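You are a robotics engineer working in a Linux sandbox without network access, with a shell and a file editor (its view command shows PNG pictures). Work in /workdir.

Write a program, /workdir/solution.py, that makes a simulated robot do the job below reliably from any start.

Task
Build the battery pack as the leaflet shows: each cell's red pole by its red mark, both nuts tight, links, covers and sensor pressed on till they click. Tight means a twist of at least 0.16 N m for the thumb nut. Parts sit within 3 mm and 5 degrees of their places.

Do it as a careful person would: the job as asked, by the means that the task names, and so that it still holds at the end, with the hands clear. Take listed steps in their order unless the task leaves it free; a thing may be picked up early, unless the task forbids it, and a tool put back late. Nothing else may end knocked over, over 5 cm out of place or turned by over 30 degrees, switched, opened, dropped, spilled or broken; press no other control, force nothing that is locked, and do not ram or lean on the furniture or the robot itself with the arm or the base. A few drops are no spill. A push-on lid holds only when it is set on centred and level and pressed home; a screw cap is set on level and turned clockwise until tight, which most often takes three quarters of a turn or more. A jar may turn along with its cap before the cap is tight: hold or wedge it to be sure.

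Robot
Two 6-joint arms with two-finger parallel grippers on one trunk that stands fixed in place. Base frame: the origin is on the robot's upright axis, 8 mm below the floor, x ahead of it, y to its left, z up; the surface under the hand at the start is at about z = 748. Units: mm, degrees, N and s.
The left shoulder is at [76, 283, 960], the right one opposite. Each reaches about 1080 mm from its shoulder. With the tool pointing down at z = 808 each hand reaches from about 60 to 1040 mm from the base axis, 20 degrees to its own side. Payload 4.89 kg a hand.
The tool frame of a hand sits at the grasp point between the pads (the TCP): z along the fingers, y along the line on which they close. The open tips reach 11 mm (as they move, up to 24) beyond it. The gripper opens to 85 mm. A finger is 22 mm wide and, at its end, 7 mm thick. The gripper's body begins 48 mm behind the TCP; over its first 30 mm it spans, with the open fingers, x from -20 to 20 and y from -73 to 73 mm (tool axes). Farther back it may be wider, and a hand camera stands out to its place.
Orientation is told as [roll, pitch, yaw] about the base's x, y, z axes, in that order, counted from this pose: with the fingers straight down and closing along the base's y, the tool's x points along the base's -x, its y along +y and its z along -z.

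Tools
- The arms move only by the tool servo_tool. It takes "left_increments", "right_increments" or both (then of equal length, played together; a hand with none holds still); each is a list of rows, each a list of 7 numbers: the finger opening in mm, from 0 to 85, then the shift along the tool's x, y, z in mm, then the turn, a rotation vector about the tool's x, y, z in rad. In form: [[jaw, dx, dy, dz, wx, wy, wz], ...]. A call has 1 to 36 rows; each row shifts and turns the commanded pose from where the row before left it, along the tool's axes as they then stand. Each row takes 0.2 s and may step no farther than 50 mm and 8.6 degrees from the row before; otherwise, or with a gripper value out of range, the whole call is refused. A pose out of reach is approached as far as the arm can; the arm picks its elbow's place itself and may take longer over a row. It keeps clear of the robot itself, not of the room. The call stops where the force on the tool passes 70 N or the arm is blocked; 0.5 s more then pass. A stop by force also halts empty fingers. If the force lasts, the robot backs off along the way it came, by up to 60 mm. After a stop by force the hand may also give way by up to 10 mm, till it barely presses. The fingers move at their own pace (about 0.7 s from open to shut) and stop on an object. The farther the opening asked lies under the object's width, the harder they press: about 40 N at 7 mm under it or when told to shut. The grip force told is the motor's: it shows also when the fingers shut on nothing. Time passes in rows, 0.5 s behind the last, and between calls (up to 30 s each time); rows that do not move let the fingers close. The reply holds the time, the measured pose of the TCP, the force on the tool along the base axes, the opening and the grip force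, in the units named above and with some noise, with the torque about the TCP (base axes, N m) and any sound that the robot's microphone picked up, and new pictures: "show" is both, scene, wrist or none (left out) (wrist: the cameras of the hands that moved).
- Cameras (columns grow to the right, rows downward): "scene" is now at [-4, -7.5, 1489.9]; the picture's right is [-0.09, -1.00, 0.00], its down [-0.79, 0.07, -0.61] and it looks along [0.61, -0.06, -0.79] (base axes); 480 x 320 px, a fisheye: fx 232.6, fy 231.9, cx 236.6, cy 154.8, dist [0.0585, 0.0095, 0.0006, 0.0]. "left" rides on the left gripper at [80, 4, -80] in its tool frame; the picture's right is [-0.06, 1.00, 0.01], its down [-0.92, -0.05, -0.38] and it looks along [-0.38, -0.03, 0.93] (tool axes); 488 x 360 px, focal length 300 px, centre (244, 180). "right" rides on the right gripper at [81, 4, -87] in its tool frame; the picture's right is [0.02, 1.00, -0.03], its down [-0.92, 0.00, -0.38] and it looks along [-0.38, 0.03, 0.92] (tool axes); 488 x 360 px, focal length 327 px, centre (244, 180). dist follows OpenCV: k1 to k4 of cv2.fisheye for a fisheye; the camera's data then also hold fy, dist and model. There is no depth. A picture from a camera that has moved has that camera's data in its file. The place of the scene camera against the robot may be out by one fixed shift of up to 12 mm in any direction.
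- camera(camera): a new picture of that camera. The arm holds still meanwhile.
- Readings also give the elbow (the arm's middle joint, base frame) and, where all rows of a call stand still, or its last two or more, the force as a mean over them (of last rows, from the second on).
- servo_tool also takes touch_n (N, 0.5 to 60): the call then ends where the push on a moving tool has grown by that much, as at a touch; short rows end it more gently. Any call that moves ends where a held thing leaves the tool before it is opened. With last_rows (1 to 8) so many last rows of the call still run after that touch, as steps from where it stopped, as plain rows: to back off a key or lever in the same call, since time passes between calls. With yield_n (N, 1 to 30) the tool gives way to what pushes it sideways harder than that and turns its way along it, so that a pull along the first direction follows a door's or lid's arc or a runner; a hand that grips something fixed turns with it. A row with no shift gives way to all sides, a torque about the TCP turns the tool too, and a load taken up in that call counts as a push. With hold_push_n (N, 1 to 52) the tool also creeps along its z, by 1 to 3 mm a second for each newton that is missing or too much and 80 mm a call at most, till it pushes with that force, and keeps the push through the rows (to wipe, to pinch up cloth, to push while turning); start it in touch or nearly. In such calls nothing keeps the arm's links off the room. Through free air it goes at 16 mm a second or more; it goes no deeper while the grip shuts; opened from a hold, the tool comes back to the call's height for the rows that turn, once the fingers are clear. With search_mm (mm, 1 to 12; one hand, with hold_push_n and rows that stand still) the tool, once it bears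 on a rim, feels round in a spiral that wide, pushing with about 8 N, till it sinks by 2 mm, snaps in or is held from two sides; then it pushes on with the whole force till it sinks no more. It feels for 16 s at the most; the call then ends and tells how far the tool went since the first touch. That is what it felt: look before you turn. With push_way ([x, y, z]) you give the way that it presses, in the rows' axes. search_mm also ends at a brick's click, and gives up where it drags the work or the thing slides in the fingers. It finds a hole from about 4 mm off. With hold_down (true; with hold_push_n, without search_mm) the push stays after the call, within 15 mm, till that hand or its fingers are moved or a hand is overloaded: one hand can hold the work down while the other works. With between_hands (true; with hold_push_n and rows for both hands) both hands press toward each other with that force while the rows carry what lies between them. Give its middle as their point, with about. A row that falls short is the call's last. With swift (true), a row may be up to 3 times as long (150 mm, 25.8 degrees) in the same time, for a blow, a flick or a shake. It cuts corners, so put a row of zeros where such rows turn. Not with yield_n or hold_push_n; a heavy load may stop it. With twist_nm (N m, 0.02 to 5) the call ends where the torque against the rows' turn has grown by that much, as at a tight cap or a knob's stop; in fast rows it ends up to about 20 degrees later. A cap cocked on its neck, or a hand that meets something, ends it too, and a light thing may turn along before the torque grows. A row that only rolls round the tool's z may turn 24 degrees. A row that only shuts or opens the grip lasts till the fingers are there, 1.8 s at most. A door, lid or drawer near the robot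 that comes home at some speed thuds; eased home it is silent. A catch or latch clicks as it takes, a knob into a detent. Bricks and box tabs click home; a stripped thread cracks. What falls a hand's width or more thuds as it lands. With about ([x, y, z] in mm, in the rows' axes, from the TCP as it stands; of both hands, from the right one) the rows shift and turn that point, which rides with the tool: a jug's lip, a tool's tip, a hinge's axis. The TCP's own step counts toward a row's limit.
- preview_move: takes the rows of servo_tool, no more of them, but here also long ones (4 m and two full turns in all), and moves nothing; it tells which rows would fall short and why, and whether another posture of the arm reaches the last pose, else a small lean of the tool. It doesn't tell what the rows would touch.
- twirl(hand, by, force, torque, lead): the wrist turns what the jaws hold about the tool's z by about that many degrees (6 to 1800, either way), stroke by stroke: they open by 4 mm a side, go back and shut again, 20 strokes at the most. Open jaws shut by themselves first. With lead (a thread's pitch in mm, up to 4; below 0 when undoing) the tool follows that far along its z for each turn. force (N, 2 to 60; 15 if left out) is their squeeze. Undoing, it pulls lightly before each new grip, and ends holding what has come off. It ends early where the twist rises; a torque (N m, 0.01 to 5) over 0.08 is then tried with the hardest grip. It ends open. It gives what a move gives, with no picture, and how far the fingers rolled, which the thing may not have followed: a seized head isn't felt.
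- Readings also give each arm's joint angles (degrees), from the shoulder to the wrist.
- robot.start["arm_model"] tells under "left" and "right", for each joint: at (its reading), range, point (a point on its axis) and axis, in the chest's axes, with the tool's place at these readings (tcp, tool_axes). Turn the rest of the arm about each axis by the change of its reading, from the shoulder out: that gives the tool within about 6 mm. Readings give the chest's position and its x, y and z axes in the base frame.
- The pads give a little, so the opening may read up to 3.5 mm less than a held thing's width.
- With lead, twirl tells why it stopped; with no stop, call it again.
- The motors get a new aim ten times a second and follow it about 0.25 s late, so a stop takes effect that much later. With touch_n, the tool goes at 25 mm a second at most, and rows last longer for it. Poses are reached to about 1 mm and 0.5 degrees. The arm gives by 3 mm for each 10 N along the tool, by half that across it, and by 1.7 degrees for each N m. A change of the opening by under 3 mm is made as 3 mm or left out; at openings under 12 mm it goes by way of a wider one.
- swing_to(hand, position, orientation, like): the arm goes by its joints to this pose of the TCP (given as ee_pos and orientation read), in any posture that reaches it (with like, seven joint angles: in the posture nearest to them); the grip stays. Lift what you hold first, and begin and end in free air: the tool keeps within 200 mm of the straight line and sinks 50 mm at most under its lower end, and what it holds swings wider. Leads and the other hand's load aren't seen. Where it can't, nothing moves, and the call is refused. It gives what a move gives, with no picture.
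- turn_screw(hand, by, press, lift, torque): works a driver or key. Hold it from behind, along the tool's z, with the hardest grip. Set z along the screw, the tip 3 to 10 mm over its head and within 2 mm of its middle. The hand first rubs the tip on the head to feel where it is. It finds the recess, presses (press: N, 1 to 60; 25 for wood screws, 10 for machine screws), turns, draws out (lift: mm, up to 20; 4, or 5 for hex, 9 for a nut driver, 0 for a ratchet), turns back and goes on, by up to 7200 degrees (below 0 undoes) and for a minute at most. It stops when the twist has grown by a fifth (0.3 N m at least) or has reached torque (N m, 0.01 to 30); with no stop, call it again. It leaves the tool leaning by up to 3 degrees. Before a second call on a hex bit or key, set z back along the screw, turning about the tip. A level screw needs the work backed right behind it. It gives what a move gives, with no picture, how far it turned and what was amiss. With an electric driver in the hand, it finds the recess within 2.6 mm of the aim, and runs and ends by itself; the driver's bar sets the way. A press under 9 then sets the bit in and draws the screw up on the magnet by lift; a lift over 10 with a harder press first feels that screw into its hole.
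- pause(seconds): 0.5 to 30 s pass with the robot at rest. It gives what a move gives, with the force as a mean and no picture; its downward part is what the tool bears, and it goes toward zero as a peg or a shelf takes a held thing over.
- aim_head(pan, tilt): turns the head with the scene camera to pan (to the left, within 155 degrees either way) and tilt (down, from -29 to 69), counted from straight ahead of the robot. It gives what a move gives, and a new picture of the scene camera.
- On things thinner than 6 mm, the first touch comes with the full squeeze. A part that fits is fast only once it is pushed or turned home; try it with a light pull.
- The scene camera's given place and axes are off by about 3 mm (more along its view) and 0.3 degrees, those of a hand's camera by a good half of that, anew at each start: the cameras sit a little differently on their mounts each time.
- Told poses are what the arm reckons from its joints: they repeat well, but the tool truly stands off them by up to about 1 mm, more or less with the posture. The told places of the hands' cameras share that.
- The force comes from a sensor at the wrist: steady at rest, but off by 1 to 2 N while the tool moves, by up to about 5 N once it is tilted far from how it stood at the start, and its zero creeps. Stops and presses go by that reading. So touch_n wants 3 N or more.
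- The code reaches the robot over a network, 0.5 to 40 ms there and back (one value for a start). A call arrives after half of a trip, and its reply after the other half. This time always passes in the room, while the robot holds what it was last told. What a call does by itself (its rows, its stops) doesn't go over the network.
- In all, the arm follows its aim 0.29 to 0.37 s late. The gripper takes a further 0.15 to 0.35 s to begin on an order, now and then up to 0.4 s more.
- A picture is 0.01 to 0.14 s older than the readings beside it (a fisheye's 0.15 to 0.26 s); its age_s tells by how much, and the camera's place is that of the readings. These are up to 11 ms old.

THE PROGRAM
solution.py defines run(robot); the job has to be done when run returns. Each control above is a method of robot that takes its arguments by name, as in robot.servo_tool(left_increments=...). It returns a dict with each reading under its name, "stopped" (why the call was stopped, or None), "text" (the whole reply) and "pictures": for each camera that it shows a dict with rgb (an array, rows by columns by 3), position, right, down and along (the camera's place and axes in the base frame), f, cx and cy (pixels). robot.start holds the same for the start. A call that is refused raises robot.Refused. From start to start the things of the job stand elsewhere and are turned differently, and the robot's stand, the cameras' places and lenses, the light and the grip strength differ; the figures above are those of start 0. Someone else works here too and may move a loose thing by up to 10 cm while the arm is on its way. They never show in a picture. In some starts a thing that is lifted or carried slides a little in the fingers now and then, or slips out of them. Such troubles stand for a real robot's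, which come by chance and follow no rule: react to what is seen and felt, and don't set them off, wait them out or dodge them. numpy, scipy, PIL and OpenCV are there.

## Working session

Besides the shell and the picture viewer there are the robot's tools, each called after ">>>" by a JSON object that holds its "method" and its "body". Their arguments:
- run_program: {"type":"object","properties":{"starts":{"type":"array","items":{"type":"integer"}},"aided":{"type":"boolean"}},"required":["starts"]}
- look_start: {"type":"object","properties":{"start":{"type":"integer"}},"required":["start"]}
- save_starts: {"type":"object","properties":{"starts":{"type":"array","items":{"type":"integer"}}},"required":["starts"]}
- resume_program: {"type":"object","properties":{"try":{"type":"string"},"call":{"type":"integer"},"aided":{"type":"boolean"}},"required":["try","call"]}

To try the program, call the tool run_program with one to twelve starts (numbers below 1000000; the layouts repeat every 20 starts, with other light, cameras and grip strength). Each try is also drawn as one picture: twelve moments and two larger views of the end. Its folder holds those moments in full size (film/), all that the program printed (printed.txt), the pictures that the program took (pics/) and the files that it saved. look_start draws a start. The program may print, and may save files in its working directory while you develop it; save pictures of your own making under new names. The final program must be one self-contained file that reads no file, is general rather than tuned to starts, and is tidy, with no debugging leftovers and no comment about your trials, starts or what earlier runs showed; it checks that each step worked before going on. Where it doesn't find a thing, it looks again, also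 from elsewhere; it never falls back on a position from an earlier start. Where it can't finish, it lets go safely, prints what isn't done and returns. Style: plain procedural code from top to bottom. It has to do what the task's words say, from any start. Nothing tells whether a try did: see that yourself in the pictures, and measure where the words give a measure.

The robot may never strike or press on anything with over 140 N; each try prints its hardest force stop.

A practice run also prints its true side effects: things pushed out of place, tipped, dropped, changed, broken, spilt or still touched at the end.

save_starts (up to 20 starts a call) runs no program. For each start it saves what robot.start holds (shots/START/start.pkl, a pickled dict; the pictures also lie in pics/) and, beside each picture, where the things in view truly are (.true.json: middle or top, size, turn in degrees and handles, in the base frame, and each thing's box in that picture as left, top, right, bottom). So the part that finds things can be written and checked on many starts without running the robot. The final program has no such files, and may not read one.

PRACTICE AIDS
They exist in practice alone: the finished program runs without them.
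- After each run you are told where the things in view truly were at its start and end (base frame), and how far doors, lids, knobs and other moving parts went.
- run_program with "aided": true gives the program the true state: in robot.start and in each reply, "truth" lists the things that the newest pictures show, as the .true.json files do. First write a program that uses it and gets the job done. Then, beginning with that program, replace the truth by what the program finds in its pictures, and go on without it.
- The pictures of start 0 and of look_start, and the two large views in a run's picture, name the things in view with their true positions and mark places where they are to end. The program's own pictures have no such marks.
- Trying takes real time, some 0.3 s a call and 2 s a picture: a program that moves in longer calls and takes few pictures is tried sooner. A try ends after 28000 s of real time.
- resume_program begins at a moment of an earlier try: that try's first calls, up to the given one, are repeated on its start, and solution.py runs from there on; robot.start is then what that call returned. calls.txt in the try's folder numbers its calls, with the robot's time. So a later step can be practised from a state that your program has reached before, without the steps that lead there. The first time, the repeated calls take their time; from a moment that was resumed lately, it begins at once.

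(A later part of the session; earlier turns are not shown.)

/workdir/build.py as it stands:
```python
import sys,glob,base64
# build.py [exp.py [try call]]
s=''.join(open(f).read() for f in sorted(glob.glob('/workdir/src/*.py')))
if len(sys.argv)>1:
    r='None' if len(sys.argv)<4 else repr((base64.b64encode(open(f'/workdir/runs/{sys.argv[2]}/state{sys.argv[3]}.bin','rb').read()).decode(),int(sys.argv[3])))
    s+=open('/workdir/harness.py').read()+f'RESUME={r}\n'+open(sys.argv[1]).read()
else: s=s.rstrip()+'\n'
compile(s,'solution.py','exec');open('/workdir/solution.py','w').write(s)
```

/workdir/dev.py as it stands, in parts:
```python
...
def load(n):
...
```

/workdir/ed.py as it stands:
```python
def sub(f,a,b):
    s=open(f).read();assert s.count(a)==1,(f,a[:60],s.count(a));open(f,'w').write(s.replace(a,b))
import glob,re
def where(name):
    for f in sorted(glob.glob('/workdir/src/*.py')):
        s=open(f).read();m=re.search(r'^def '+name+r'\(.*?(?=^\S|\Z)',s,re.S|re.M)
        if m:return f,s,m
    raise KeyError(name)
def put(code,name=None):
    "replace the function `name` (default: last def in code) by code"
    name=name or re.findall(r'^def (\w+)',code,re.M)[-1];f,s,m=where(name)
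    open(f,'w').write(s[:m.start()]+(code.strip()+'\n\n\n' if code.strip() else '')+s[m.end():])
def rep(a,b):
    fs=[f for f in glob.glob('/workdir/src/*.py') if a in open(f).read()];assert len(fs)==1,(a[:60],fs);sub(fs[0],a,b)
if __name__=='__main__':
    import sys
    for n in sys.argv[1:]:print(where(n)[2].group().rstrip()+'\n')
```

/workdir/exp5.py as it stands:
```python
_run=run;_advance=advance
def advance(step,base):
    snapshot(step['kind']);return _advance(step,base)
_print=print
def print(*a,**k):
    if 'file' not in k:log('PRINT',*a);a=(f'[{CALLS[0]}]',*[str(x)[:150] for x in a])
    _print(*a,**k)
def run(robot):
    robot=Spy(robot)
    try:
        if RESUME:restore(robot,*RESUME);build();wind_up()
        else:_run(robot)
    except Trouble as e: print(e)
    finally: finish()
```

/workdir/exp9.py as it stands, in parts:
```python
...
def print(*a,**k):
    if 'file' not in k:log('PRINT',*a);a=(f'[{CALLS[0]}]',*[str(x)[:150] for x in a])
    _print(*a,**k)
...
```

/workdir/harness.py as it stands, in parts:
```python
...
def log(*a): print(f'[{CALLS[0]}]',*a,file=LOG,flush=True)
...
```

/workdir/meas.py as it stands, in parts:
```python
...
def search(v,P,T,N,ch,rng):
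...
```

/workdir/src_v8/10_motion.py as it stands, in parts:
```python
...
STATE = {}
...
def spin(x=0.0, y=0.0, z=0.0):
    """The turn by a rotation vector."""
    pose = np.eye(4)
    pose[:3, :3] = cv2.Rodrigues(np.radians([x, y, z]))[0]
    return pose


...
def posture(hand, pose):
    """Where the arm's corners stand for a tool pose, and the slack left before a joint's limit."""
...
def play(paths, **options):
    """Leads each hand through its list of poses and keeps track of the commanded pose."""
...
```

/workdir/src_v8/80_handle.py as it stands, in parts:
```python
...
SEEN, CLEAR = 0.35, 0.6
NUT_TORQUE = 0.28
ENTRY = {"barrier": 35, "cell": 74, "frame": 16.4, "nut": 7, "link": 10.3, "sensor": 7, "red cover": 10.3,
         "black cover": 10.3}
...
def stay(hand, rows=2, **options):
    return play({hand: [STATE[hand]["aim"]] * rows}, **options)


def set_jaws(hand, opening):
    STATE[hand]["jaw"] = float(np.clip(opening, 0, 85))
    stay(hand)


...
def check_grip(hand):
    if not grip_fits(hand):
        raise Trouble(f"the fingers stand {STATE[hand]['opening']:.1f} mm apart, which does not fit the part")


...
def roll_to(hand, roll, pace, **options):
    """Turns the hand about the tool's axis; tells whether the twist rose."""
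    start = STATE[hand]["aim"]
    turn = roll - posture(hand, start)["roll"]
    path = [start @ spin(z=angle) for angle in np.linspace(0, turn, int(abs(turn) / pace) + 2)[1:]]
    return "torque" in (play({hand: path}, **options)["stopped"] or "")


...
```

```bash
cd /workdir; python - <<'E'
import re
L=[l for l in open('runs/046_start265/log.txt') if ' t=' in l]
i=max(k for k,l in enumerate(L) if 'turn_tight' in l)
for l in L[i-9:i+19]:
    l=re.sub(r"stopped in (row \d+).*",r"\1",l.strip());l=re.sub(r" t=[\d.]+ \[[^]]*\]","",l);print(l.replace("'hold_push_n'","hp").replace('advance>','').replace('tighten>','')[:170])
E
```

```text
[315] set_jaws r 2  F [-0.2, -0.8, 0.5] T [0.12, 0.0, -0.02] w 32.9 0.0
[316] roll_to r 10  F [0.1, -0.7, 0.7] T [0.11, 0.03, 0.0] w 32.9 0.2
[317] tighten r 3  F [0.1, -0.7, 0.5] T [0.1, 0.04, -0.01] w 32.9 0.1
[318] set_jaws r 2  F [-0.4, -9.6, 1.2] T [-0.23, 0.1, -0.02] w 21.2 19.7
[319] roll_to r 35 {'twist_nm': 0.09, hp: 4} F [2.1, -1.2, 0.3] T [0.02, 0.09, -0.07] w 21.2 20.4 STOP:row 25
[320] turn_tight>set_jaws r 2  F [0.0, -0.6, 0.4] T [0.1, 0.02, -0.02] w 28.3 0.0
[321] turn_tight>set_jaws r 2  F [1.5, -3.3, 0.3] T [-0.26, -0.19, 0.05] w 21.2 40.4
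[322] turn_tight r 10 {hp: 15} F [-2.8, -6.1, 15.1] T [0.4, 0.08, -0.04] w 21.2 40.8
[323] turn_tight>roll_to r 34 {'twist_nm': 0.26, hp: 15} F [0.6, -0.7, 0.1] T [-0.3, -0.1, 0.09] w 21.2 40.2 STOP:row 34
[324] turn_tight r 6 {hp: 2} F [-0.7, -2.5, 1.8] T [0.26, 0.05, -0.15] w 21.2 40.9
[325] nut_angle r 2 {'show': 'wrist'} F [0.7, 0.3, 0.4] T [-0.38, -0.11, 0.16] w 21.2 41.0
[326] set_jaws r 2  F [-0.5, -0.6, 0.4] T [0.09, -0.05, 0.0] w 29.2 0.3
[327] set_jaws r 2  F [-0.4, -1.2, 0.4] T [0.68, 0.04, -0.01] w 21.2 41.5
[328] tighten r 10 {hp: 15} F [-4.3, -3.9, 14.5] T [0.23, 0.21, -0.08] w 21.2 41.0
[329] roll_to r 36 {'twist_nm': 0.08, hp: 15} F [-0.2, 0.2, 0.4] T [0.39, -0.11, 0.09] w 21.2 41.0 STOP:row 15
[330] tighten r 6 {hp: 2} F [0.5, 0.5, 0.5] T [-0.24, -0.1, 0.14] w 21.2 40.4
[331] nut_angle r 2 {'show': 'wrist'} F [0.8, -1.0, 0.7] T [-0.34, -0.03, 0.09] w 21.2 40.5
[332] set_jaws r 2  F [-0.3, -0.5, 0.5] T [0.09, -0.02, 0.0] w 29.2 0.1
[333] set_jaws r 2  F [0.6, 0.2, 0.3] T [0.33, -0.02, 0.16] w 21.2 40.9
[334] tighten r 10 {hp: 15} F [-3.2, -2.8, 15.0] T [-0.23, 0.09, 0.02] w 21.2 40.5
[335] roll_to r 36 {'twist_nm': 0.24, hp: 15} F [-0.7, -1.4, 1.5] T [0.43, -0.01, -0.09] w 21.2 41.1 STOP:row 16
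[336] tighten r 6 {hp: 2} F [0.5, 0.6, 2.0] T [-0.17, -0.1, 0.15] w 21.2 40.9
[337] nut_angle r 2 {'show': 'wrist'} F [-0.5, -3.0, 4.1] T [0.76, 0.07, -0.05] w 21.2 41.3
[338] set_jaws r 2  F [-0.2, -1.4, 0.7] T [0.2, 0.01, 0.0] w 29.2 0.1
[339] set_jaws r 2  F [0.8, 0.3, 0.6] T [-0.28, -0.09, 0.15] w 21.2 40.9
[340] tighten r 10 {hp: 15} F [-3.2, -1.7, 14.0] T [-0.12, 0.0, 0.12] w 21.2 40.3
[341] roll_to r 36 {'twist_nm': 0.42, hp: 15} F [-1.2, -2.8, 2.8] T [0.57, 0.06, -0.18] w 21.2 40.5 STOP:row 17
[342] tighten r 6 {hp: 2} F [-0.9, -2.1, 4.6] T [0.47, 0.19, -0.14] w 21.2 41.2
```

```bash
cd /workdir && python - <<'E'
import re,glob,pickle,numpy as np
for d in sorted(glob.glob('runs/046_*')):
    o=[];pre=None
    for l in open(d+'/log.txt'):
        m=re.search(r"roll_to [lr] (\d+) \{'twist_nm': ([\d.]+), 'hold_push_n': 15",l);t=re.search(r' T \[[-\d.]+, [-\d.]+, ([-\d.]+)\] w [\d.]+ ([\d.]+)',l)
        if m:
            s=re.search(r'in row (\d+)',l);o.append(('|T' if 'turn_tight' in l else 'p')+f"{float(m[2]):.2f}@{s[1] if s else '-'}({pre},{t[1]})");g=t[2]
        if t:pre=t[1]
    print(d[9:],'grip',g,*o)
print()
for d in sorted(glob.glob('runs/04[356]_*')):
    v=[[float(x) for x in re.search(r' T \[([-\d.]+), ([-\d.]+), ([-\d.]+)\] w [\d.]+ ([\d.]+)',l).groups()] for l in open(d+'/log.txt') if " 10 {'hold_push_n': 15}" in l]
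    v=np.array(v);print(d[14:],len(v),'rms z %.2f grip %.0f;'%(np.sqrt(np.mean(v[:,2]**2)),v[:,3].mean()),end=' ')
E
grep -o "the torque grew[^/]*" runs/046_start265/log.txt | head -1; python -c "
import json;t=json.load(open('/workdir/shots/0/pics/'+[f for f in __import__('os').listdir('/workdir/shots/0/pics') if 'scene' in f and 'true' in f][0]));t=t if isinstance(t,list) else t['things'];print([x for x in t if 'nut' in x['name']][0])"
```

```text
start259 grip 37.2 |T0.31@18(0.07,-0.09) p0.21@5(0.1,-0.02) p0.28@11(0.12,0.02) p0.32@4(0.08,0.03) |T0.26@23(0.03,-0.01) p0.19@4(0.07,0.03) p0.25@4(0.09,-0.04) p0.28@14(0.04,0.0)
start261 grip 72.9 |T0.35@-(0.06,0.27) |T0.27@3(-0.03,-0.06) p0.18@4(0.03,0.01) p0.16@4(-0.05,-0.03) p0.34@24(0.05,-0.01) |T0.30@-(0.02,0.02) |T0.31@27(0.03,-0.15) p0.24@4(0.09,-0.1) p0.32@10(0.11,0.0) p0.45@12(0.18,-0.01)
start265 grip 40.5 |T0.24@32(-0.05,-0.12) p0.18@4(0.01,-0.04) p0.20@4(-0.02,-0.13) p0.29@21(0.0,-0.07) |T0.30@-(0.02,0.02) |T0.26@-(-0.01,0.01) |T0.26@34(-0.04,0.09) p0.08@15(-0.08,0.09) p0.24@16(0.02,-0.09) p0.42@17(0.12,-0.18)
start272 grip 85.5 |T0.26@18(0.01,-0.13) p0.13@4(-0.02,-0.04) p0.33@14(0.12,0.0) p0.21@5(-0.07,-0.11) |T0.30@30(0.03,0.06) p0.06@4(-0.08,-0.02) p0.25@5(0.06,0.05) p0.24@5(-0.04,0.04)

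204 5 rms z 0.03 grip 50; 220 8 rms z 0.04 grip 97; 226 8 rms z 0.09 grip 96; 227 2 rms z 0.05 grip 49; 228 4 rms z 0.03 grip 51; 229 5 rms z 0.06 grip 54; 231 2 rms z 0.04 grip 46; 237 2 rms z 0.05 grip 74; 1000 5 rms z 0.09 grip 63; 1002 4 rms z 0.03 grip 94; 1005 4 rms z 0.04 grip 55; 236 3 rms z 0.10 grip 68; 238 4 rms z 0.04 grip 98; 239 3 rms z 0.03 grip 44; 244 5 rms z 0.02 grip 86; 247 4 rms z 0.08 grip 50; 248 9 rms z 0.06 grip 96; 249 3 rms z 0.07 grip 51; 259 8 rms z 0.08 grip 37; 261 10 rms z 0.08 grip 73; 265 10 rms z 0.05 grip 41; 272 8 rms z 0.06 grip 86; the torque grew by the amount asked; the commanded pose is 
{'name': 'thumb nut', 'centre': [679.0, -181.0, 755.0], 'size': [24.0, 24.0, 15.0], 'yaw': -115.0, 'tilt': 0, 'foot_top_z': [748.0, 763.0]}
```

```bash
cd /workdir && cat > exp10.py <<'E'
_tighten=tighten
def nut_angle(hand,seat):
    r=stay(hand,show='wrist');T=r['truth']
    n=min([t for t in T if t['name']=='thumb nut'],key=lambda t:np.linalg.norm(np.subtract(t['centre'],seat[:3,3])))
    f=[t for t in T if t['name']=='pack case'] or [t for t in T if t['name']=='top frame']
    return n['yaw']-f[0]['yaw']
LAW=[]
def tighten(hand,seat):
    ok=_tighten(hand,seat);side=STATE[hand];a0=nut_angle(hand,seat);out=[];LAW.append(out)
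    def turn(d,p):
        s=side['aim'];n=int(abs(d)/p+.99);return play({hand:[s@spin(z=d*(k+1)/n) for k in range(n)]})
    set_jaws(hand,side['width']+6);set_jaws(hand,0);turn(-36,2)
    set_jaws(hand,side['width']+6);roll_to(hand,min(posture(hand,side['aim'])['roll'],30),22);stay(hand);u=side['twist'];set_jaws(hand,0)
    for k in range(24):
        r=turn(5,1);tw=[u-side['twist']];heard=r.get('heard')
        for _ in range(3):stay(hand,1);tw.append(u-side['twist'])
        a=-((nut_angle(hand,seat)-a0+180)%360-180);out.append((a,tw,heard))
        if np.mean(tw)>1.0 or heard:break
    pickle.dump(LAW,open('law.pkl','wb'));return ok
_ls=leaflet_steps
def leaflet_steps():return _ls()[:10]
E
cat exp5.py >> exp10.py; python build.py exp10.py
```

```text
(no output)
```

>>> {"method": "run_program", "body": {"starts": [265,261,276,278], "aided": true}}

```text
start 265: the program ran to its end; ended at 1648 s after 594 calls; force stops 0; side effects: none; picture: runs/047_start265/film.png
truly, at the start (base frame, mm): prismatic cell middle [701.0, 141.0, 774.0], turned 110.0 degrees; prismatic cell middle [531.0, 391.0, 774.0], turned -114.0 degrees; prismatic cell middle [527.0, 314.0, 774.0], turned 58.0 degrees; prismatic cell middle [572.0, 459.0, 774.0], turned -153.0 degrees; heat barrier middle [696.0, 374.0, 765.0], turned -86.0 degrees; heat barrier middle [699.0, 331.0, 765.0], turned -86.0 degrees; heat barrier middle [702.0, 288.0, 765.0], turned -86.0 degrees; top frame middle [501.0, -127.0, 733.0], turned -66.0 degrees; thumb nut middle [601.0, -129.0, 738.0], turned -45.0 degrees; thumb nut middle [799.0, -245.0, 738.0], turned -153.0 degrees; cell link middle [766.0, -71.0, 737.0], turned 74.0 degrees; cell link middle [832.0, -97.0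, 737.0], turned -110.0 degrees; cell link middle [743.0, -182.0, 737.0], turned -76.0 degrees; pole cover middle [727.0, -129.0, 738.0], turned 166.0 degrees; pole cover middle [762.0, -272.0, 738.0], turned -149.0 degrees; temperature sensor middle [794.0, -9.0, 736.0], turned -99.0 degrees
truly, at the end (base frame, mm): prismatic cell middle [610.0, 91.0, 778.0], turned -87.0 degrees; prismatic cell middle [612.0, 61.0, 778.0], turned 93.0 degrees; prismatic cell middle [613.0, 30.0, 778.0], turned -86.0 degrees; prismatic cell middle [615.0, -1.0, 778.0], turned 93.0 degrees; heat barrier middle [614.0, 15.0, 771.0], turned -87.0 degrees; heat barrier middle [612.0, 45.0, 771.0], turned -87.0 degrees; heat barrier middle [611.0, 76.0, 771.0], turned -87.0 degrees; top frame middle [613.0, 46.0, 810.0], turned -87.0 degrees; thumb nut middle [608.0, 122.0, 820.0], turned 160.0 degrees; thumb nut middle [617.0, -32.0, 820.0], turned -88.0 degrees; cell link middle [766.0, -71.0, 737.0], turned 74.0 degrees; cell link middle [832.0, -97.0, 737.0], turned -110.0 degrees; cell link middle [743.0, -182.0, 737.0], turned -76.0 degrees; pole cover middle [727.0, -129.0, 738.0], turned 166.0 degrees; pole cover middle [762.0, -272.0, 738.0], turned -149.0 degrees; temperature sensor middle [794.0, -9.0, 736.0], turned -99.0 degrees
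[60] barrier: it has slipped out of the fingers
[155] frame: the fingers stand 38.9 mm apart, which does not fit the part
[594] the pack is built

start 261: the program ran to its end; ended at 1606 s after 607 calls; force stops 0; side effects: none; picture: runs/047_start261/film.png
truly, at the start (base frame, mm): prismatic cell middle [495.0, 101.0, 773.0], turned 120.0 degrees; prismatic cell middle [640.0, 245.0, 773.0], turned -154.0 degrees; prismatic cell middle [574.0, 218.0, 773.0], turned 62.0 degrees; prismatic cell middle [719.0, 415.0, 773.0], turned 102.0 degrees; heat barrier middle [733.0, 331.0, 764.0], turned -86.0 degrees; heat barrier middle [736.0, 291.0, 764.0], turned -86.0 degrees; heat barrier middle [738.0, 247.0, 764.0], turned -86.0 degrees; top frame middle [565.0, -300.0, 733.0], turned -78.0 degrees; thumb nut middle [755.0, -153.0, 737.0], turned -56.0 degrees; thumb nut middle [719.0, -288.0, 737.0], turned 11.0 degrees; cell link middle [814.0, -352.0, 737.0], turned -131.0 degrees; cell link middle [869.0, -129.0, 737.0], turned -56.0 degrees; cell link middle [824.0, -273.0, 737.0], turned -45.0 degrees; pole cover middle [733.0, -74.0, 738.0], turned -62.0 degrees; pole cover middle [734.0, -196.0, 738.0], turned -57.0 degrees; temperature sensor middle [765.0, 41.0, 736.0], turned -179.0 degrees
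truly, at the end (base frame, mm): prismatic cell middle [646.0, 49.0, 777.0], turned -87.0 degrees; prismatic cell middle [647.0, 19.0, 777.0], turned 93.0 degrees; prismatic cell middle [649.0, -11.0, 777.0], turned -87.0 degrees; prismatic cell middle [651.0, -40.0, 777.0], turned 93.0 degrees; heat barrier middle [650.0, -25.0, 770.0], turned -87.0 degrees; heat barrier middle [648.0, 4.0, 770.0], turned -87.0 degrees; heat barrier middle [647.0, 34.0, 770.0], turned -87.0 degrees; top frame middle [649.0, 5.0, 808.0], turned -87.0 degrees; thumb nut middle [644.0, 80.0, 818.0], turned -176.0 degrees; thumb nut middle [653.0, -71.0, 818.0], turned 112.0 degrees; cell link middle [814.0, -352.0, 737.0], turned -131.0 degrees; cell link middle [869.0, -129.0, 737.0], turned -56.0 degrees; cell link middle [824.0, -273.0, 737.0], turned -45.0 degrees; pole cover middle [733.0, -74.0, 738.0], turned -62.0 degrees; pole cover middle [734.0, -196.0, 738.0], turned -57.0 degrees; temperature sensor middle [765.0, 41.0, 736.0], turned -179.0 degrees
[152] cell: it has slipped out of the fingers
[607] the pack is built

start 276: the program ran to its end; ended at 1550 s after 561 calls; force stops 0; side effects: none; picture: runs/047_start276/film.png
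truly, at the start (base frame, mm): prismatic cell middle [468.0, 224.0, 792.0], turned -69.0 degrees; prismatic cell middle [495.0, 345.0, 792.0], turned 163.0 degrees; prismatic cell middle [599.0, 320.0, 792.0], turned -107.0 degrees; prismatic cell middle [547.0, 437.0, 792.0], turned 126.0 degrees; heat barrier middle [708.0, 389.0, 783.0], turned -86.0 degrees; heat barrier middle [711.0, 345.0, 783.0], turned -86.0 degrees; heat barrier middle [714.0, 300.0, 783.0], turned -86.0 degrees; top frame middle [543.0, -158.0, 750.0], turned -93.0 degrees; thumb nut middle [706.0, -15.0, 754.0], turned -90.0 degrees; thumb nut middle [626.0, -85.0, 754.0], turned 10.0 degrees; cell link middle [800.0, -73.0, 754.0], turned -87.0 degrees; cell link middle [814.0, -189.0, 754.0], turned -171.0 degrees; cell link middle [816.0, -321.0, 754.0], turned -122.0 degrees; pole cover middle [779.0, -231.0, 757.0], turned -53.0 degrees; pole cover middle [696.0, -231.0, 755.0], turned 18.0 degrees; temperature sensor middle [688.0, -100.0, 753.0], turned -111.0 degrees
truly, at the end (base frame, mm): prismatic cell middle [623.0, 105.0, 796.0], turned -86.0 degrees; prismatic cell middle [625.0, 74.0, 796.0], turned 94.0 degrees; prismatic cell middle [627.0, 42.0, 796.0], turned -86.0 degrees; prismatic cell middle [629.0, 11.0, 796.0], turned 94.0 degrees; heat barrier middle [628.0, 26.0, 788.0], turned -86.0 degrees; heat barrier middle [626.0, 58.0, 788.0], turned -86.0 degrees; heat barrier middle [624.0, 89.0, 788.0], turned -86.0 degrees; top frame middle [626.0, 58.0, 829.0], turned -86.0 degrees; thumb nut middle [621.0, 138.0, 840.0], turned -98.0 degrees; thumb nut middle [631.0, -22.0, 840.0], turned 29.0 degrees; cell link middle [800.0, -73.0, 754.0], turned -87.0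 degrees; cell link middle [814.0, -189.0, 754.0], turned -171.0 degrees; cell link middle [816.0, -321.0, 754.0], turned -122.0 degrees; pole cover middle [779.0, -231.0, 757.0], turned -53.0 degrees; pole cover middle [696.0, -231.0, 755.0], turned 18.0 degrees; temperature sensor middle [688.0, -100.0, 753.0], turned -111.0 degrees
[153] frame: the fingers met something on their way to it
[361] nut: it is not where it was
[561] the pack is built

start 278: the program ran to its end; ended at 1571 s after 575 calls; force stops 0; side effects: none; picture: runs/047_start278/film.png
truly, at the start (base frame, mm): prismatic cell middle [427.0, 132.0, 795.0], turned -102.0 degrees; prismatic cell middle [502.0, 217.0, 795.0], turned 99.0 degrees; prismatic cell middle [537.0, 287.0, 795.0], turned -165.0 degrees; prismatic cell middle [550.0, 405.0, 795.0], turned -166.0 degrees; heat barrier middle [647.0, 318.0, 785.0], turned -90.0 degrees; heat barrier middle [647.0, 274.0, 785.0], turned -90.0 degrees; heat barrier middle [647.0, 229.0, 785.0], turned -90.0 degrees; top frame middle [449.0, -232.0, 753.0], turned -114.0 degrees; thumb nut middle [625.0, -155.0, 757.0], turned 39.0 degrees; thumb nut middle [593.0, -218.0, 757.0], turned -156.0 degrees; cell link middle [691.0, -168.0, 757.0], turned -60.0 degrees; cell link middle [703.0, -243.0, 757.0], turned -83.0 degrees; cell link middle [696.0, -345.0, 757.0], turned 147.0 degrees; pole cover middle [613.0, -309.0, 758.0], turned -175.0 degrees; pole cover middle [715.0, -413.0, 758.0], turned -102.0 degrees; temperature sensor middle [738.0, 49.0, 755.0], turned 178.0 degrees
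truly, at the end (base frame, mm): prismatic cell middle [542.0, 41.0, 799.0], turned -90.0 degrees; prismatic cell middle [542.0, -22.0, 799.0], turned -90.0 degrees; prismatic cell middle [542.0, 10.0, 799.0], turned 90.0 degrees; prismatic cell middle [541.0, -53.0, 799.0], turned 90.0 degrees; heat barrier middle [542.0, -38.0, 791.0], turned -90.0 degrees; heat barrier middle [542.0, -6.0, 791.0], turned -90.0 degrees; heat barrier middle [542.0, 26.0, 791.0], turned -90.0 degrees; top frame middle [541.0, -7.0, 831.0], turned -90.0 degrees; thumb nut middle [542.0, 73.0, 842.0], turned -100.0 degrees; thumb nut middle [542.0, -85.0, 842.0], turned -138.0 degrees; cell link middle [691.0, -168.0, 757.0], turned -60.0 degrees; cell link middle [703.0, -243.0, 757.0], turned -83.0 degrees; cell link middle [696.0, -345.0, 757.0], turned 147.0 degrees; pole cover middle [613.0, -309.0, 758.0], turned -175.0 degrees; pole cover middle [715.0, -413.0, 758.0], turned -102.0 degrees; temperature sensor middle [738.0, 49.0, 755.0], turned 178.0 degrees
[89] cell: it sits askew in the fingers
[575] the pack is built
```

```bash
cd /workdir && cat > t39.py <<'E'
import glob,pickle,numpy as np,sys
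for f in sorted(glob.glob(sys.argv[1]+'/law.pkl')):
    for n in pickle.load(open(f,'rb')):
        print(f[14:-8],' '.join(f"{a:.0f}:{100*t[0]:.0f}/{100*np.mean(t[1:]):.0f}{h or ''}" for a,t,h in n))
E
python t39.py 'runs/047_*'
```

```text
261 -33:-1/0 -28:-3/-1 -23:-4/-3 -18:-5/-3 -13:-9/-4 -8:-16/-9 -3:-20/-12 2:-30/-14 7:-34/-19 12:-38/-18 17:-45/-18 22:-54/-29 27:-50/-33 32:-69/-29 36:-61/-32 41:-70/-35 46:-80/-40 51:-68/-37 55:-87/-41 59:-97/-48 64:-103/-47 68:-92/-57 72:-110/-46 77:-118/-66
261 -31:-1/-0 -26:-2/-1 -21:-6/2 -16:-10/-9 -11:-16/-6 -6:-20/-0 -2:-15/-4 2:-32/-15 7:-27/-13 12:-52/-24 17:-46/-15 22:-68/-31 27:-64/-33 31:-57/-30 36:-62/-33 40:-67/-35 45:-70/-25 50:-95/-42 55:-97/-44 59:-108/-42 63:-107/-61 67:-94/-54 70:-104/-70 73:-102/-50
265 -31:0/1 -26:-2/-1 -21:-2/-1 -16:-7/-4 -11:-12/-6 -6:-17/-8 -1:-22/-11 4:-27/-14 9:-27/-14 14:-39/-22 18:-44/-22 23:-47/-23 27:-65/-32 29:-50/-25 30:-51/-25 31:-45/-26 32:-38/-20 33:-36/-21 33:-41/-23 35:-67/-36 39:-68/-37 43:-82/-40 47:-90/-38 52:-90/-37
265 -31:-1/0 -26:-1/1 -21:-2/0 -16:-6/-1 -11:-8/-2 -6:-16/-7 -1:-18/-7 4:-30/-8 8:-30/-15 13:-37/-18 17:-43/-18 22:-40/-21 26:-51/-24 30:-57/-27 35:-69/-33 39:-73/-37 44:-68/-36 47:-74/-44 49:-70/-34 51:-67/-33 52:-65/-26 54:-67/-29 55:-45/-31 55:-42/-22
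276 -31:1/4 -26:0/2 -21:-1/0 -16:-4/-1 -11:-7/-2 -7:-15/-5 -2:-17/-8 3:-27/-10 8:-30/-13 13:-41/-17 14:-27/-12 14:-10/-6 16:-41/-22 21:-49/-27 25:-61/-26 30:-57/-25 35:-65/-27 39:-74/-35 44:-67/-40 48:-94/-50 53:-104/-41 58:-88/-59 62:-101/-39 67:-111/-53
276 -31:0/-0 -25:0/-1 -20:-3/3 -15:-11/2 -10:-7/-3 -5:-13/-10 -0:-34/-10 5:-36/-17 10:-32/-5 15:-47/-22 20:-40/-29 25:-54/-21 29:-76/-36 34:-84/-36 39:-91/-48 43:-98/-23 48:-103/-22 50:-91/-53 52:-78/-47 53:-68/-34 55:-58/-30 55:-44/-15 55:-19/-7 55:-35/-28
278 -31:-2/-1 -26:-2/0 -26:1/2 -21:-1/-0 -16:-5/-2 -11:-6/0 -7:-13/-7 -2:-22/-13 3:-17/-7 8:-23/-15 13:-31/-19 18:-36/-16 22:-55/-19 27:-51/-27 32:-62/-30 37:-69/-34 40:-66/-27 41:-53/-27 42:-60/-31 46:-86/-34 51:-99/-38 55:-100/-47 60:-102/-45 65:-106/-54
278 -31:1/3 -26:-1/1 -21:-1/0 -16:-8/1 -11:0/-3 -6:-8/3 -1:-18/-5 3:-35/-15 8:-45/-3 13:-47/-15 17:-34/-14 22:-64/-25 27:-69/-29 32:-68/-36 35:-74/-36 37:-70/-34 38:-50/-26 39:-75/-29 43:-85/-24 47:-81/-33 52:-98/-43 56:-121/-35 60:-63/-29 65:-72/-59
```

```bash
cd /workdir && python - <<'E'
from ed import *
put('''
def turn_slowly(hand, angle, twist):
    """Turns the held nut on while pressing the pack down; tells whether the twist rose by that much."""
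    stay(hand, 10, hold_push_n=15)
    return roll_to(hand, posture(hand, STATE[hand]["aim"])["roll"] + angle, 0.6, twist_nm=twist, hold_push_n=15)


def turn_tight(hand):
    """Turns the seated nut with the hardest grip; tells whether it is tight.

    The twist reading trembles and may end the turn early, so the nut gets a few degrees more and is checked again.
    """
    side = STATE[hand]
    set_jaws(hand, side["width"] + 6)
    unloaded = side["twist"]
    set_jaws(hand, 0)
    check_grip(hand)
    tight = turn_slowly(hand, 20, AIMED_TWIST)
    if tight:
        tight = turn_slowly(hand, 10, MOST_TWIST) or side["twist"] - unloaded > LEAST_TWIST
    stay(hand, 6, hold_push_n=2)
    return tight
''')
rep('NUT_TORQUE = 0.28\n','LEAST_TWIST, AIMED_TWIST, MOST_TWIST = 0.16, 0.28, 0.65\n')
E
grep -n NUT_TORQUE src/*.py; python build.py exp5.py
```

```text
(no output)
```

>>> {"method": "run_program", "body": {"starts": [259,279,299,319,265,286], "aided": true}}

```text
start 259: the program ran to its end; ended at 1912 s after 473 calls; force stops 0; side effects: none; picture: runs/048_start259/film.png
truly, at the start (base frame, mm): prismatic cell middle [495.0, 183.0, 780.0], turned -77.0 degrees; prismatic cell middle [565.0, 261.0, 780.0], turned 137.0 degrees; prismatic cell middle [334.0, 169.0, 780.0], turned -114.0 degrees; prismatic cell middle [567.0, 343.0, 780.0], turned -71.0 degrees; heat barrier middle [679.0, 223.0, 770.0], turned -93.0 degrees; heat barrier middle [677.0, 180.0, 770.0], turned -93.0 degrees; heat barrier middle [674.0, 137.0, 770.0], turned -93.0 degrees; top frame middle [419.0, -314.0, 739.0], turned -83.0 degrees; thumb nut middle [745.0, -220.0, 743.0], turned 18.0 degrees; thumb nut middle [602.0, -458.0, 743.0], turned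 -50.0 degrees; cell link middle [739.0, -86.0, 742.0], turned 87.0 degrees; cell link middle [622.0, -229.0, 742.0], turned -166.0 degrees; cell link middle [683.0, -458.0, 742.0], turned -89.0 degrees; pole cover middle [682.0, -215.0, 743.0], turned 43.0 degrees; pole cover middle [686.0, -377.0, 743.0], turned 170.0 degrees; temperature sensor middle [673.0, -85.0, 741.0], turned 74.0 degrees
truly, at the end (base frame, mm): prismatic cell middle [546.0, -75.0, 783.0], turned -150.0 degrees; prismatic cell middle [519.0, -90.0, 783.0], turned 30.0 degrees; prismatic cell middle [493.0, -106.0, 783.0], turned -150.0 degrees; prismatic cell middle [467.0, -122.0, 783.0], turned 30.0 degrees; heat barrier middle [480.0, -114.0, 776.0], turned -150.0 degrees; heat barrier middle [507.0, -98.0, 776.0], turned -150.0 degrees; heat barrier middle [533.0, -83.0, 776.0], turned -150.0 degrees; top frame middle [506.0, -99.0, 815.0], turned -150.0 degrees; thumb nut middle [574.0, -60.0, 825.0], turned 28.0 degrees; thumb nut middle [440.0, -137.0, 825.0], turned -33.0 degrees; cell link middle [487.0, -127.0, 826.0], turned -150.0 degrees; cell link middle [540.0, -96.0, 826.0], turned -149.0 degrees; cell link middle [498.0, -86.0, 826.0], turned 31.0 degrees; pole cover middle [538.0, -62.0, 828.0], turned 120.0 degrees; pole cover middle [459.0, -109.0, 828.0], turned 127.0 degrees; temperature sensor middle [514.0, -112.0, 826.0], turned -104.0 degrees
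[473] the pack is built

start 279: the program ran to its end; ended at 1969 s after 495 calls; force stops 0; side effects: none; picture: runs/048_start279/film.png
truly, at the start (base frame, mm): prismatic cell middle [495.0, 183.0, 780.0], turned -77.0 degrees; prismatic cell middle [565.0, 261.0, 780.0], turned 137.0 degrees; prismatic cell middle [334.0, 169.0, 780.0], turned -114.0 degrees; prismatic cell middle [567.0, 343.0, 780.0], turned -71.0 degrees; heat barrier middle [679.0, 223.0, 770.0], turned -93.0 degrees; heat barrier middle [677.0, 180.0, 770.0], turned -93.0 degrees; heat barrier middle [674.0, 137.0, 770.0], turned -93.0 degrees; top frame middle [419.0, -314.0, 739.0], turned -83.0 degrees; thumb nut middle [745.0, -220.0, 743.0], turned 18.0 degrees; thumb nut middle [602.0, -458.0, 743.0], turned -50.0 degrees; cell link middle [739.0, -86.0, 742.0], turned 87.0 degrees; cell link middle [622.0, -229.0, 742.0], turned -166.0 degrees; cell link middle [683.0, -458.0, 742.0], turned -89.0 degrees; pole cover middle [682.0, -215.0, 743.0], turned 43.0 degrees; pole cover middle [686.0, -377.0, 743.0], turned 170.0 degrees; temperature sensor middle [673.0, -86.0, 741.0], turned 74.0 degrees
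truly, at the end (base frame, mm): prismatic cell middle [544.0, -72.0, 783.0], turned -149.0 degrees; prismatic cell middle [518.0, -88.0, 783.0], turned 31.0 degrees; prismatic cell middle [492.0, -103.0, 783.0], turned -149.0 degrees; prismatic cell middle [465.0, -119.0, 783.0], turned 31.0 degrees; heat barrier middle [479.0, -112.0, 776.0], turned -149.0 degrees; heat barrier middle [505.0, -96.0, 776.0], turned -149.0 degrees; heat barrier middle [532.0, -80.0, 776.0], turned -149.0 degrees; top frame middle [505.0, -96.0, 815.0], turned -149.0 degrees; thumb nut middle [571.0, -56.0, 825.0], turned 62.0 degrees; thumb nut middle [438.0, -135.0, 825.0], turned 2.0 degrees; cell link middle [487.0, -125.0, 826.0], turned -149.0 degrees; cell link middle [539.0, -93.0, 826.0], turned -149.0 degrees; cell link middle [497.0, -83.0, 826.0], turned 31.0 degrees; pole cover middle [536.0, -59.0, 828.0], turned 121.0 degrees; pole cover middle [458.0, -106.0, 828.0], turned 149.0 degrees; temperature sensor middle [513.0, -109.0, 826.0], turned -104.0 degrees
[495] the pack is built

start 299: the program ran to its end; ended at 2061 s after 509 calls; force stops 0; side effects: none; picture: runs/048_start299/film.png
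truly, at the start (base frame, mm): prismatic cell middle [495.0, 183.0, 780.0], turned -77.0 degrees; prismatic cell middle [565.0, 261.0, 780.0], turned 137.0 degrees; prismatic cell middle [334.0, 169.0, 780.0], turned -114.0 degrees; prismatic cell middle [567.0, 343.0, 780.0], turned -71.0 degrees; heat barrier middle [679.0, 223.0, 770.0], turned -93.0 degrees; heat barrier middle [677.0, 180.0, 770.0], turned -93.0 degrees; heat barrier middle [674.0, 137.0, 770.0], turned -93.0 degrees; top frame middle [419.0, -314.0, 739.0], turned -83.0 degrees; thumb nut middle [745.0, -220.0, 743.0], turned 18.0 degrees; thumb nut middle [602.0, -458.0, 743.0], turned -50.0 degrees; cell link middle [739.0, -86.0, 742.0], turned 87.0 degrees; cell link middle [622.0, -229.0, 742.0], turned -166.0 degrees; cell link middle [683.0, -458.0, 742.0], turned -89.0 degrees; pole cover middle [682.0, -215.0, 743.0], turned 43.0 degrees; pole cover middle [686.0, -377.0, 743.0], turned 170.0 degrees; temperature sensor middle [673.0, -85.0, 741.0], turned 74.0 degrees
truly, at the end (base frame, mm): prismatic cell middle [545.0, -75.0, 783.0], turned -151.0 degrees; prismatic cell middle [518.0, -89.0, 783.0], turned 29.0 degrees; prismatic cell middle [492.0, -105.0, 783.0], turned -151.0 degrees; prismatic cell middle [465.0, -118.0, 783.0], turned 29.0 degrees; heat barrier middle [478.0, -111.0, 776.0], turned -151.0 degrees; heat barrier middle [505.0, -97.0, 776.0], turned -151.0 degrees; heat barrier middle [532.0, -82.0, 776.0], turned -151.0 degrees; top frame middle [506.0, -96.0, 815.0], turned -151.0 degrees; thumb nut middle [573.0, -59.0, 825.0], turned -88.0 degrees; thumb nut middle [438.0, -134.0, 825.0], turned 112.0 degrees; cell link middle [486.0, -125.0, 826.0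], turned -151.0 degrees; cell link middle [540.0, -95.0, 826.0], turned -151.0 degrees; cell link middle [498.0, -83.0, 826.0], turned 29.0 degrees; pole cover middle [538.0, -61.0, 828.0], turned 122.0 degrees; pole cover middle [458.0, -105.0, 828.0], turned 115.0 degrees; temperature sensor middle [513.0, -110.0, 826.0], turned -106.0 degrees
[418] sensor: it is not where it was
[509] the pack is built

start 319: the program ran to its end; ended at 2032 s after 492 calls; force stops 0; side effects: none; picture: runs/048_start319/film.png
truly, at the start (base frame, mm): prismatic cell middle [495.0, 183.0, 780.0], turned -77.0 degrees; prismatic cell middle [565.0, 261.0, 780.0], turned 137.0 degrees; prismatic cell middle [334.0, 169.0, 780.0], turned -114.0 degrees; prismatic cell middle [567.0, 343.0, 780.0], turned -71.0 degrees; heat barrier middle [679.0, 223.0, 770.0], turned -93.0 degrees; heat barrier middle [677.0, 180.0, 770.0], turned -93.0 degrees; heat barrier middle [674.0, 137.0, 770.0], turned -93.0 degrees; top frame middle [419.0, -314.0, 739.0], turned -83.0 degrees; thumb nut middle [745.0, -220.0, 743.0], turned 18.0 degrees; thumb nut middle [602.0, -458.0, 743.0], turned -50.0 degrees; cell link middle [739.0, -86.0, 742.0], turned 87.0 degrees; cell link middle [622.0, -229.0, 742.0], turned -166.0 degrees; cell link middle [683.0, -458.0, 742.0], turned -89.0 degrees; pole cover middle [682.0, -215.0, 743.0], turned 43.0 degrees; pole cover middle [686.0, -377.0, 743.0], turned 170.0 degrees; temperature sensor middle [673.0, -85.0, 741.0], turned 74.0 degrees
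truly, at the end (base frame, mm): prismatic cell middle [544.0, -71.0, 783.0], turned -152.0 degrees; prismatic cell middle [518.0, -86.0, 783.0], turned 28.0 degrees; prismatic cell middle [491.0, -100.0, 783.0], turned -152.0 degrees; prismatic cell middle [463.0, -114.0, 783.0], turned 28.0 degrees; heat barrier middle [477.0, -108.0, 776.0], turned -152.0 degrees; heat barrier middle [504.0, -94.0, 776.0], turned -152.0 degrees; heat barrier middle [531.0, -79.0, 776.0], turned 28.0 degrees; top frame middle [504.0, -93.0, 815.0], turned -152.0 degrees; thumb nut middle [572.0, -57.0, 825.0], turned -1.0 degrees; thumb nut middle [436.0, -130.0, 825.0], turned -82.0 degrees; cell link middle [484.0, -121.0, 826.0], turned -152.0 degrees; cell link middle [538.0, -92.0, 826.0], turned -152.0 degrees; cell link middle [497.0, -80.0, 826.0], turned 28.0 degrees; pole cover middle [537.0, -58.0, 828.0], turned 118.0 degrees; pole cover middle [457.0, -101.0, 828.0], turned 118.0 degrees; temperature sensor middle [511.0, -106.0, 826.0], turned -62.0 degrees
[51] barrier: it has slipped out of the fingers
[492] the pack is built

start 265: the program ran to its end; ended at 2595 s after 540 calls; force stops 0; side effects: none; picture: runs/048_start265/film.png
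truly, at the start (base frame, mm): prismatic cell middle [701.0, 141.0, 774.0], turned 110.0 degrees; prismatic cell middle [531.0, 391.0, 774.0], turned -114.0 degrees; prismatic cell middle [527.0, 314.0, 774.0], turned 58.0 degrees; prismatic cell middle [572.0, 459.0, 774.0], turned -153.0 degrees; heat barrier middle [696.0, 374.0, 765.0], turned -86.0 degrees; heat barrier middle [699.0, 331.0, 765.0], turned -86.0 degrees; heat barrier middle [702.0, 288.0, 765.0], turned -86.0 degrees; top frame middle [501.0, -127.0, 733.0], turned -66.0 degrees; thumb nut middle [601.0, -129.0, 738.0], turned -45.0 degrees; thumb nut middle [799.0, -245.0, 738.0], turned -153.0 degrees; cell link middle [766.0, -71.0, 737.0], turned 74.0 degrees; cell link middle [832.0, -97.0, 737.0], turned -110.0 degrees; cell link middle [743.0, -182.0, 737.0], turned -76.0 degrees; pole cover middle [727.0, -129.0, 738.0], turned 166.0 degrees; pole cover middle [762.0, -272.0, 738.0], turned -149.0 degrees; temperature sensor middle [794.0, -9.0, 736.0], turned -99.0 degrees
truly, at the end (base frame, mm): 
[367] link: it has slipped out of the fingers
[377] link: no hand gets at it
[411] link: it is not where it was
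[416] link: the fingers met something on their way to it
[425] link: the fingers met something on their way to it
[435] link: the fingers met something on their way to it
[445] link: the fingers met something on their way to it
[455] link: the fingers met something on their way to it
[465] link: the fingers met something on their way to it
[475] link: the fingers met something on their way to it
[485] link: the fingers met something on their way to it
[495] link: the fingers met something on their way to it
[504] link: the fingers stand 32.0 mm apart, which does not fit the part
[518] link: the fingers stand 31.3 mm apart, which does not fit the part
[531] link: the fingers stand 32.0 mm apart, which does not fit the part
[539] link: no hand gets at it
[540] not done: link, sensor, red cover, black cover

start 286: the program ran to its end; ended at 2124 s after 512 calls; force stops 0; side effects: none; picture: runs/048_start286/film.png
truly, at the start (base frame, mm): prismatic cell middle [718.0, 179.0, 790.0], turned -20.0 degrees; prismatic cell middle [773.0, 167.0, 790.0], turned 150.0 degrees; prismatic cell middle [558.0, 204.0, 790.0], turned 83.0 degrees; prismatic cell middle [671.0, 330.0, 790.0], turned -2.0 degrees; heat barrier middle [860.0, 313.0, 780.0], turned -94.0 degrees; heat barrier middle [857.0, 271.0, 780.0], turned -94.0 degrees; heat barrier middle [854.0, 228.0, 780.0], turned -94.0 degrees; top frame middle [624.0, -222.0, 750.0], turned -73.0 degrees; thumb nut middle [902.0, -278.0, 754.0], turned -88.0 degrees; thumb nut middle [856.0, -436.0, 754.0], turned 37.0 degrees; cell link middle [928.0, -343.0, 753.0], turned -60.0 degrees; cell link middle [823.0, -42.0, 753.0], turned -63.0 degrees; cell link middle [747.0, -309.0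, 753.0], turned -158.0 degrees; pole cover middle [883.0, -238.0, 754.0], turned -25.0 degrees; pole cover middle [838.0, -143.0, 754.0], turned -47.0 degrees; temperature sensor middle [863.0, -61.0, 766.0], turned -94.0 degrees
truly, at the end (base frame, mm): prismatic cell middle [731.0, -16.0, 793.0], turned -94.0 degrees; prismatic cell middle [735.0, 44.0, 793.0], turned -94.0 degrees; prismatic cell middle [733.0, 14.0, 793.0], turned 86.0 degrees; prismatic cell middle [729.0, -45.0, 793.0], turned 86.0 degrees; top frame middle [732.0, 0.0, 824.0], turned -94.0 degrees; thumb nut middle [738.0, 74.0, 834.0], turned 75.0 degrees; thumb nut middle [727.0, -76.0, 834.0], turned 49.0 degrees; cell link middle [717.0, 1.0, 835.0], turned 86.0 degrees; cell link middle [749.0, 29.0, 835.0], turned -94.0 degrees; cell link middle [745.0, -31.0, 835.0], turned -94.0 degrees; pole cover middle [720.0, 45.0, 837.0], turned 149.0 degrees; pole cover middle [714.0, -44.0, 837.0], turned 149.0 degrees; temperature sensor middle [747.0, -1.0, 835.0], turned -44.0 degrees
[145] frame: the fingers met something on their way to it
[370] link: it is not where it was
[512] the pack is built
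```

```bash
cd /workdir && cat > t40.py <<'E'
import glob,re,pickle,numpy as np,sys
for d in sorted(glob.glob(sys.argv[1])):
    L=open(d+'/log.txt').read().split('\n')
    tw=[('stop' if 'STOP' in l else re.search(r' T \[[-\d.]+, [-\d.]+, ([-\d.]+)\]',l)[1]) for l in L if "'twist_nm': 0.65" in l]
    T=pickle.load(open(d+'/data.pkl','rb'))[2];c=[t for _,ts in T for t in ts if t['name']=='pack case']
    print(d[5:],'twist read back',tw,'snaps',sum('heard' in l and 'snap' in l for l in L),'crack',any('crack' in l for l in L),'case moved',round(c[-1]['yaw']-c[0]['yaw']),np.subtract(c[-1]['centre'],c[0]['centre']))
E
python t40.py 'runs/048_*'
```

```text
048_start259 twist read back ['0.39', '0.4'] snaps 6 crack False case moved -1 [ 4. -2.  0.]
048_start265 twist read back ['0.36', '0.41'] snaps 2 crack False case moved 0 [ 0. -1.  0.]
048_start279 twist read back ['0.25', '0.1', '0.36'] snaps 6 crack False case moved 0 [ 2. -1.  0.]
048_start286 twist read back ['0.58', '0.26'] snaps 6 crack False case moved 0 [1. 0. 0.]
048_start299 twist read back ['0.35', '0.49'] snaps 6 crack False case moved -2 [ 2. -2.  0.]
048_start319 twist read back ['0.35', '0.32'] snaps 6 crack False case moved -3 [1. 2. 0.]
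```

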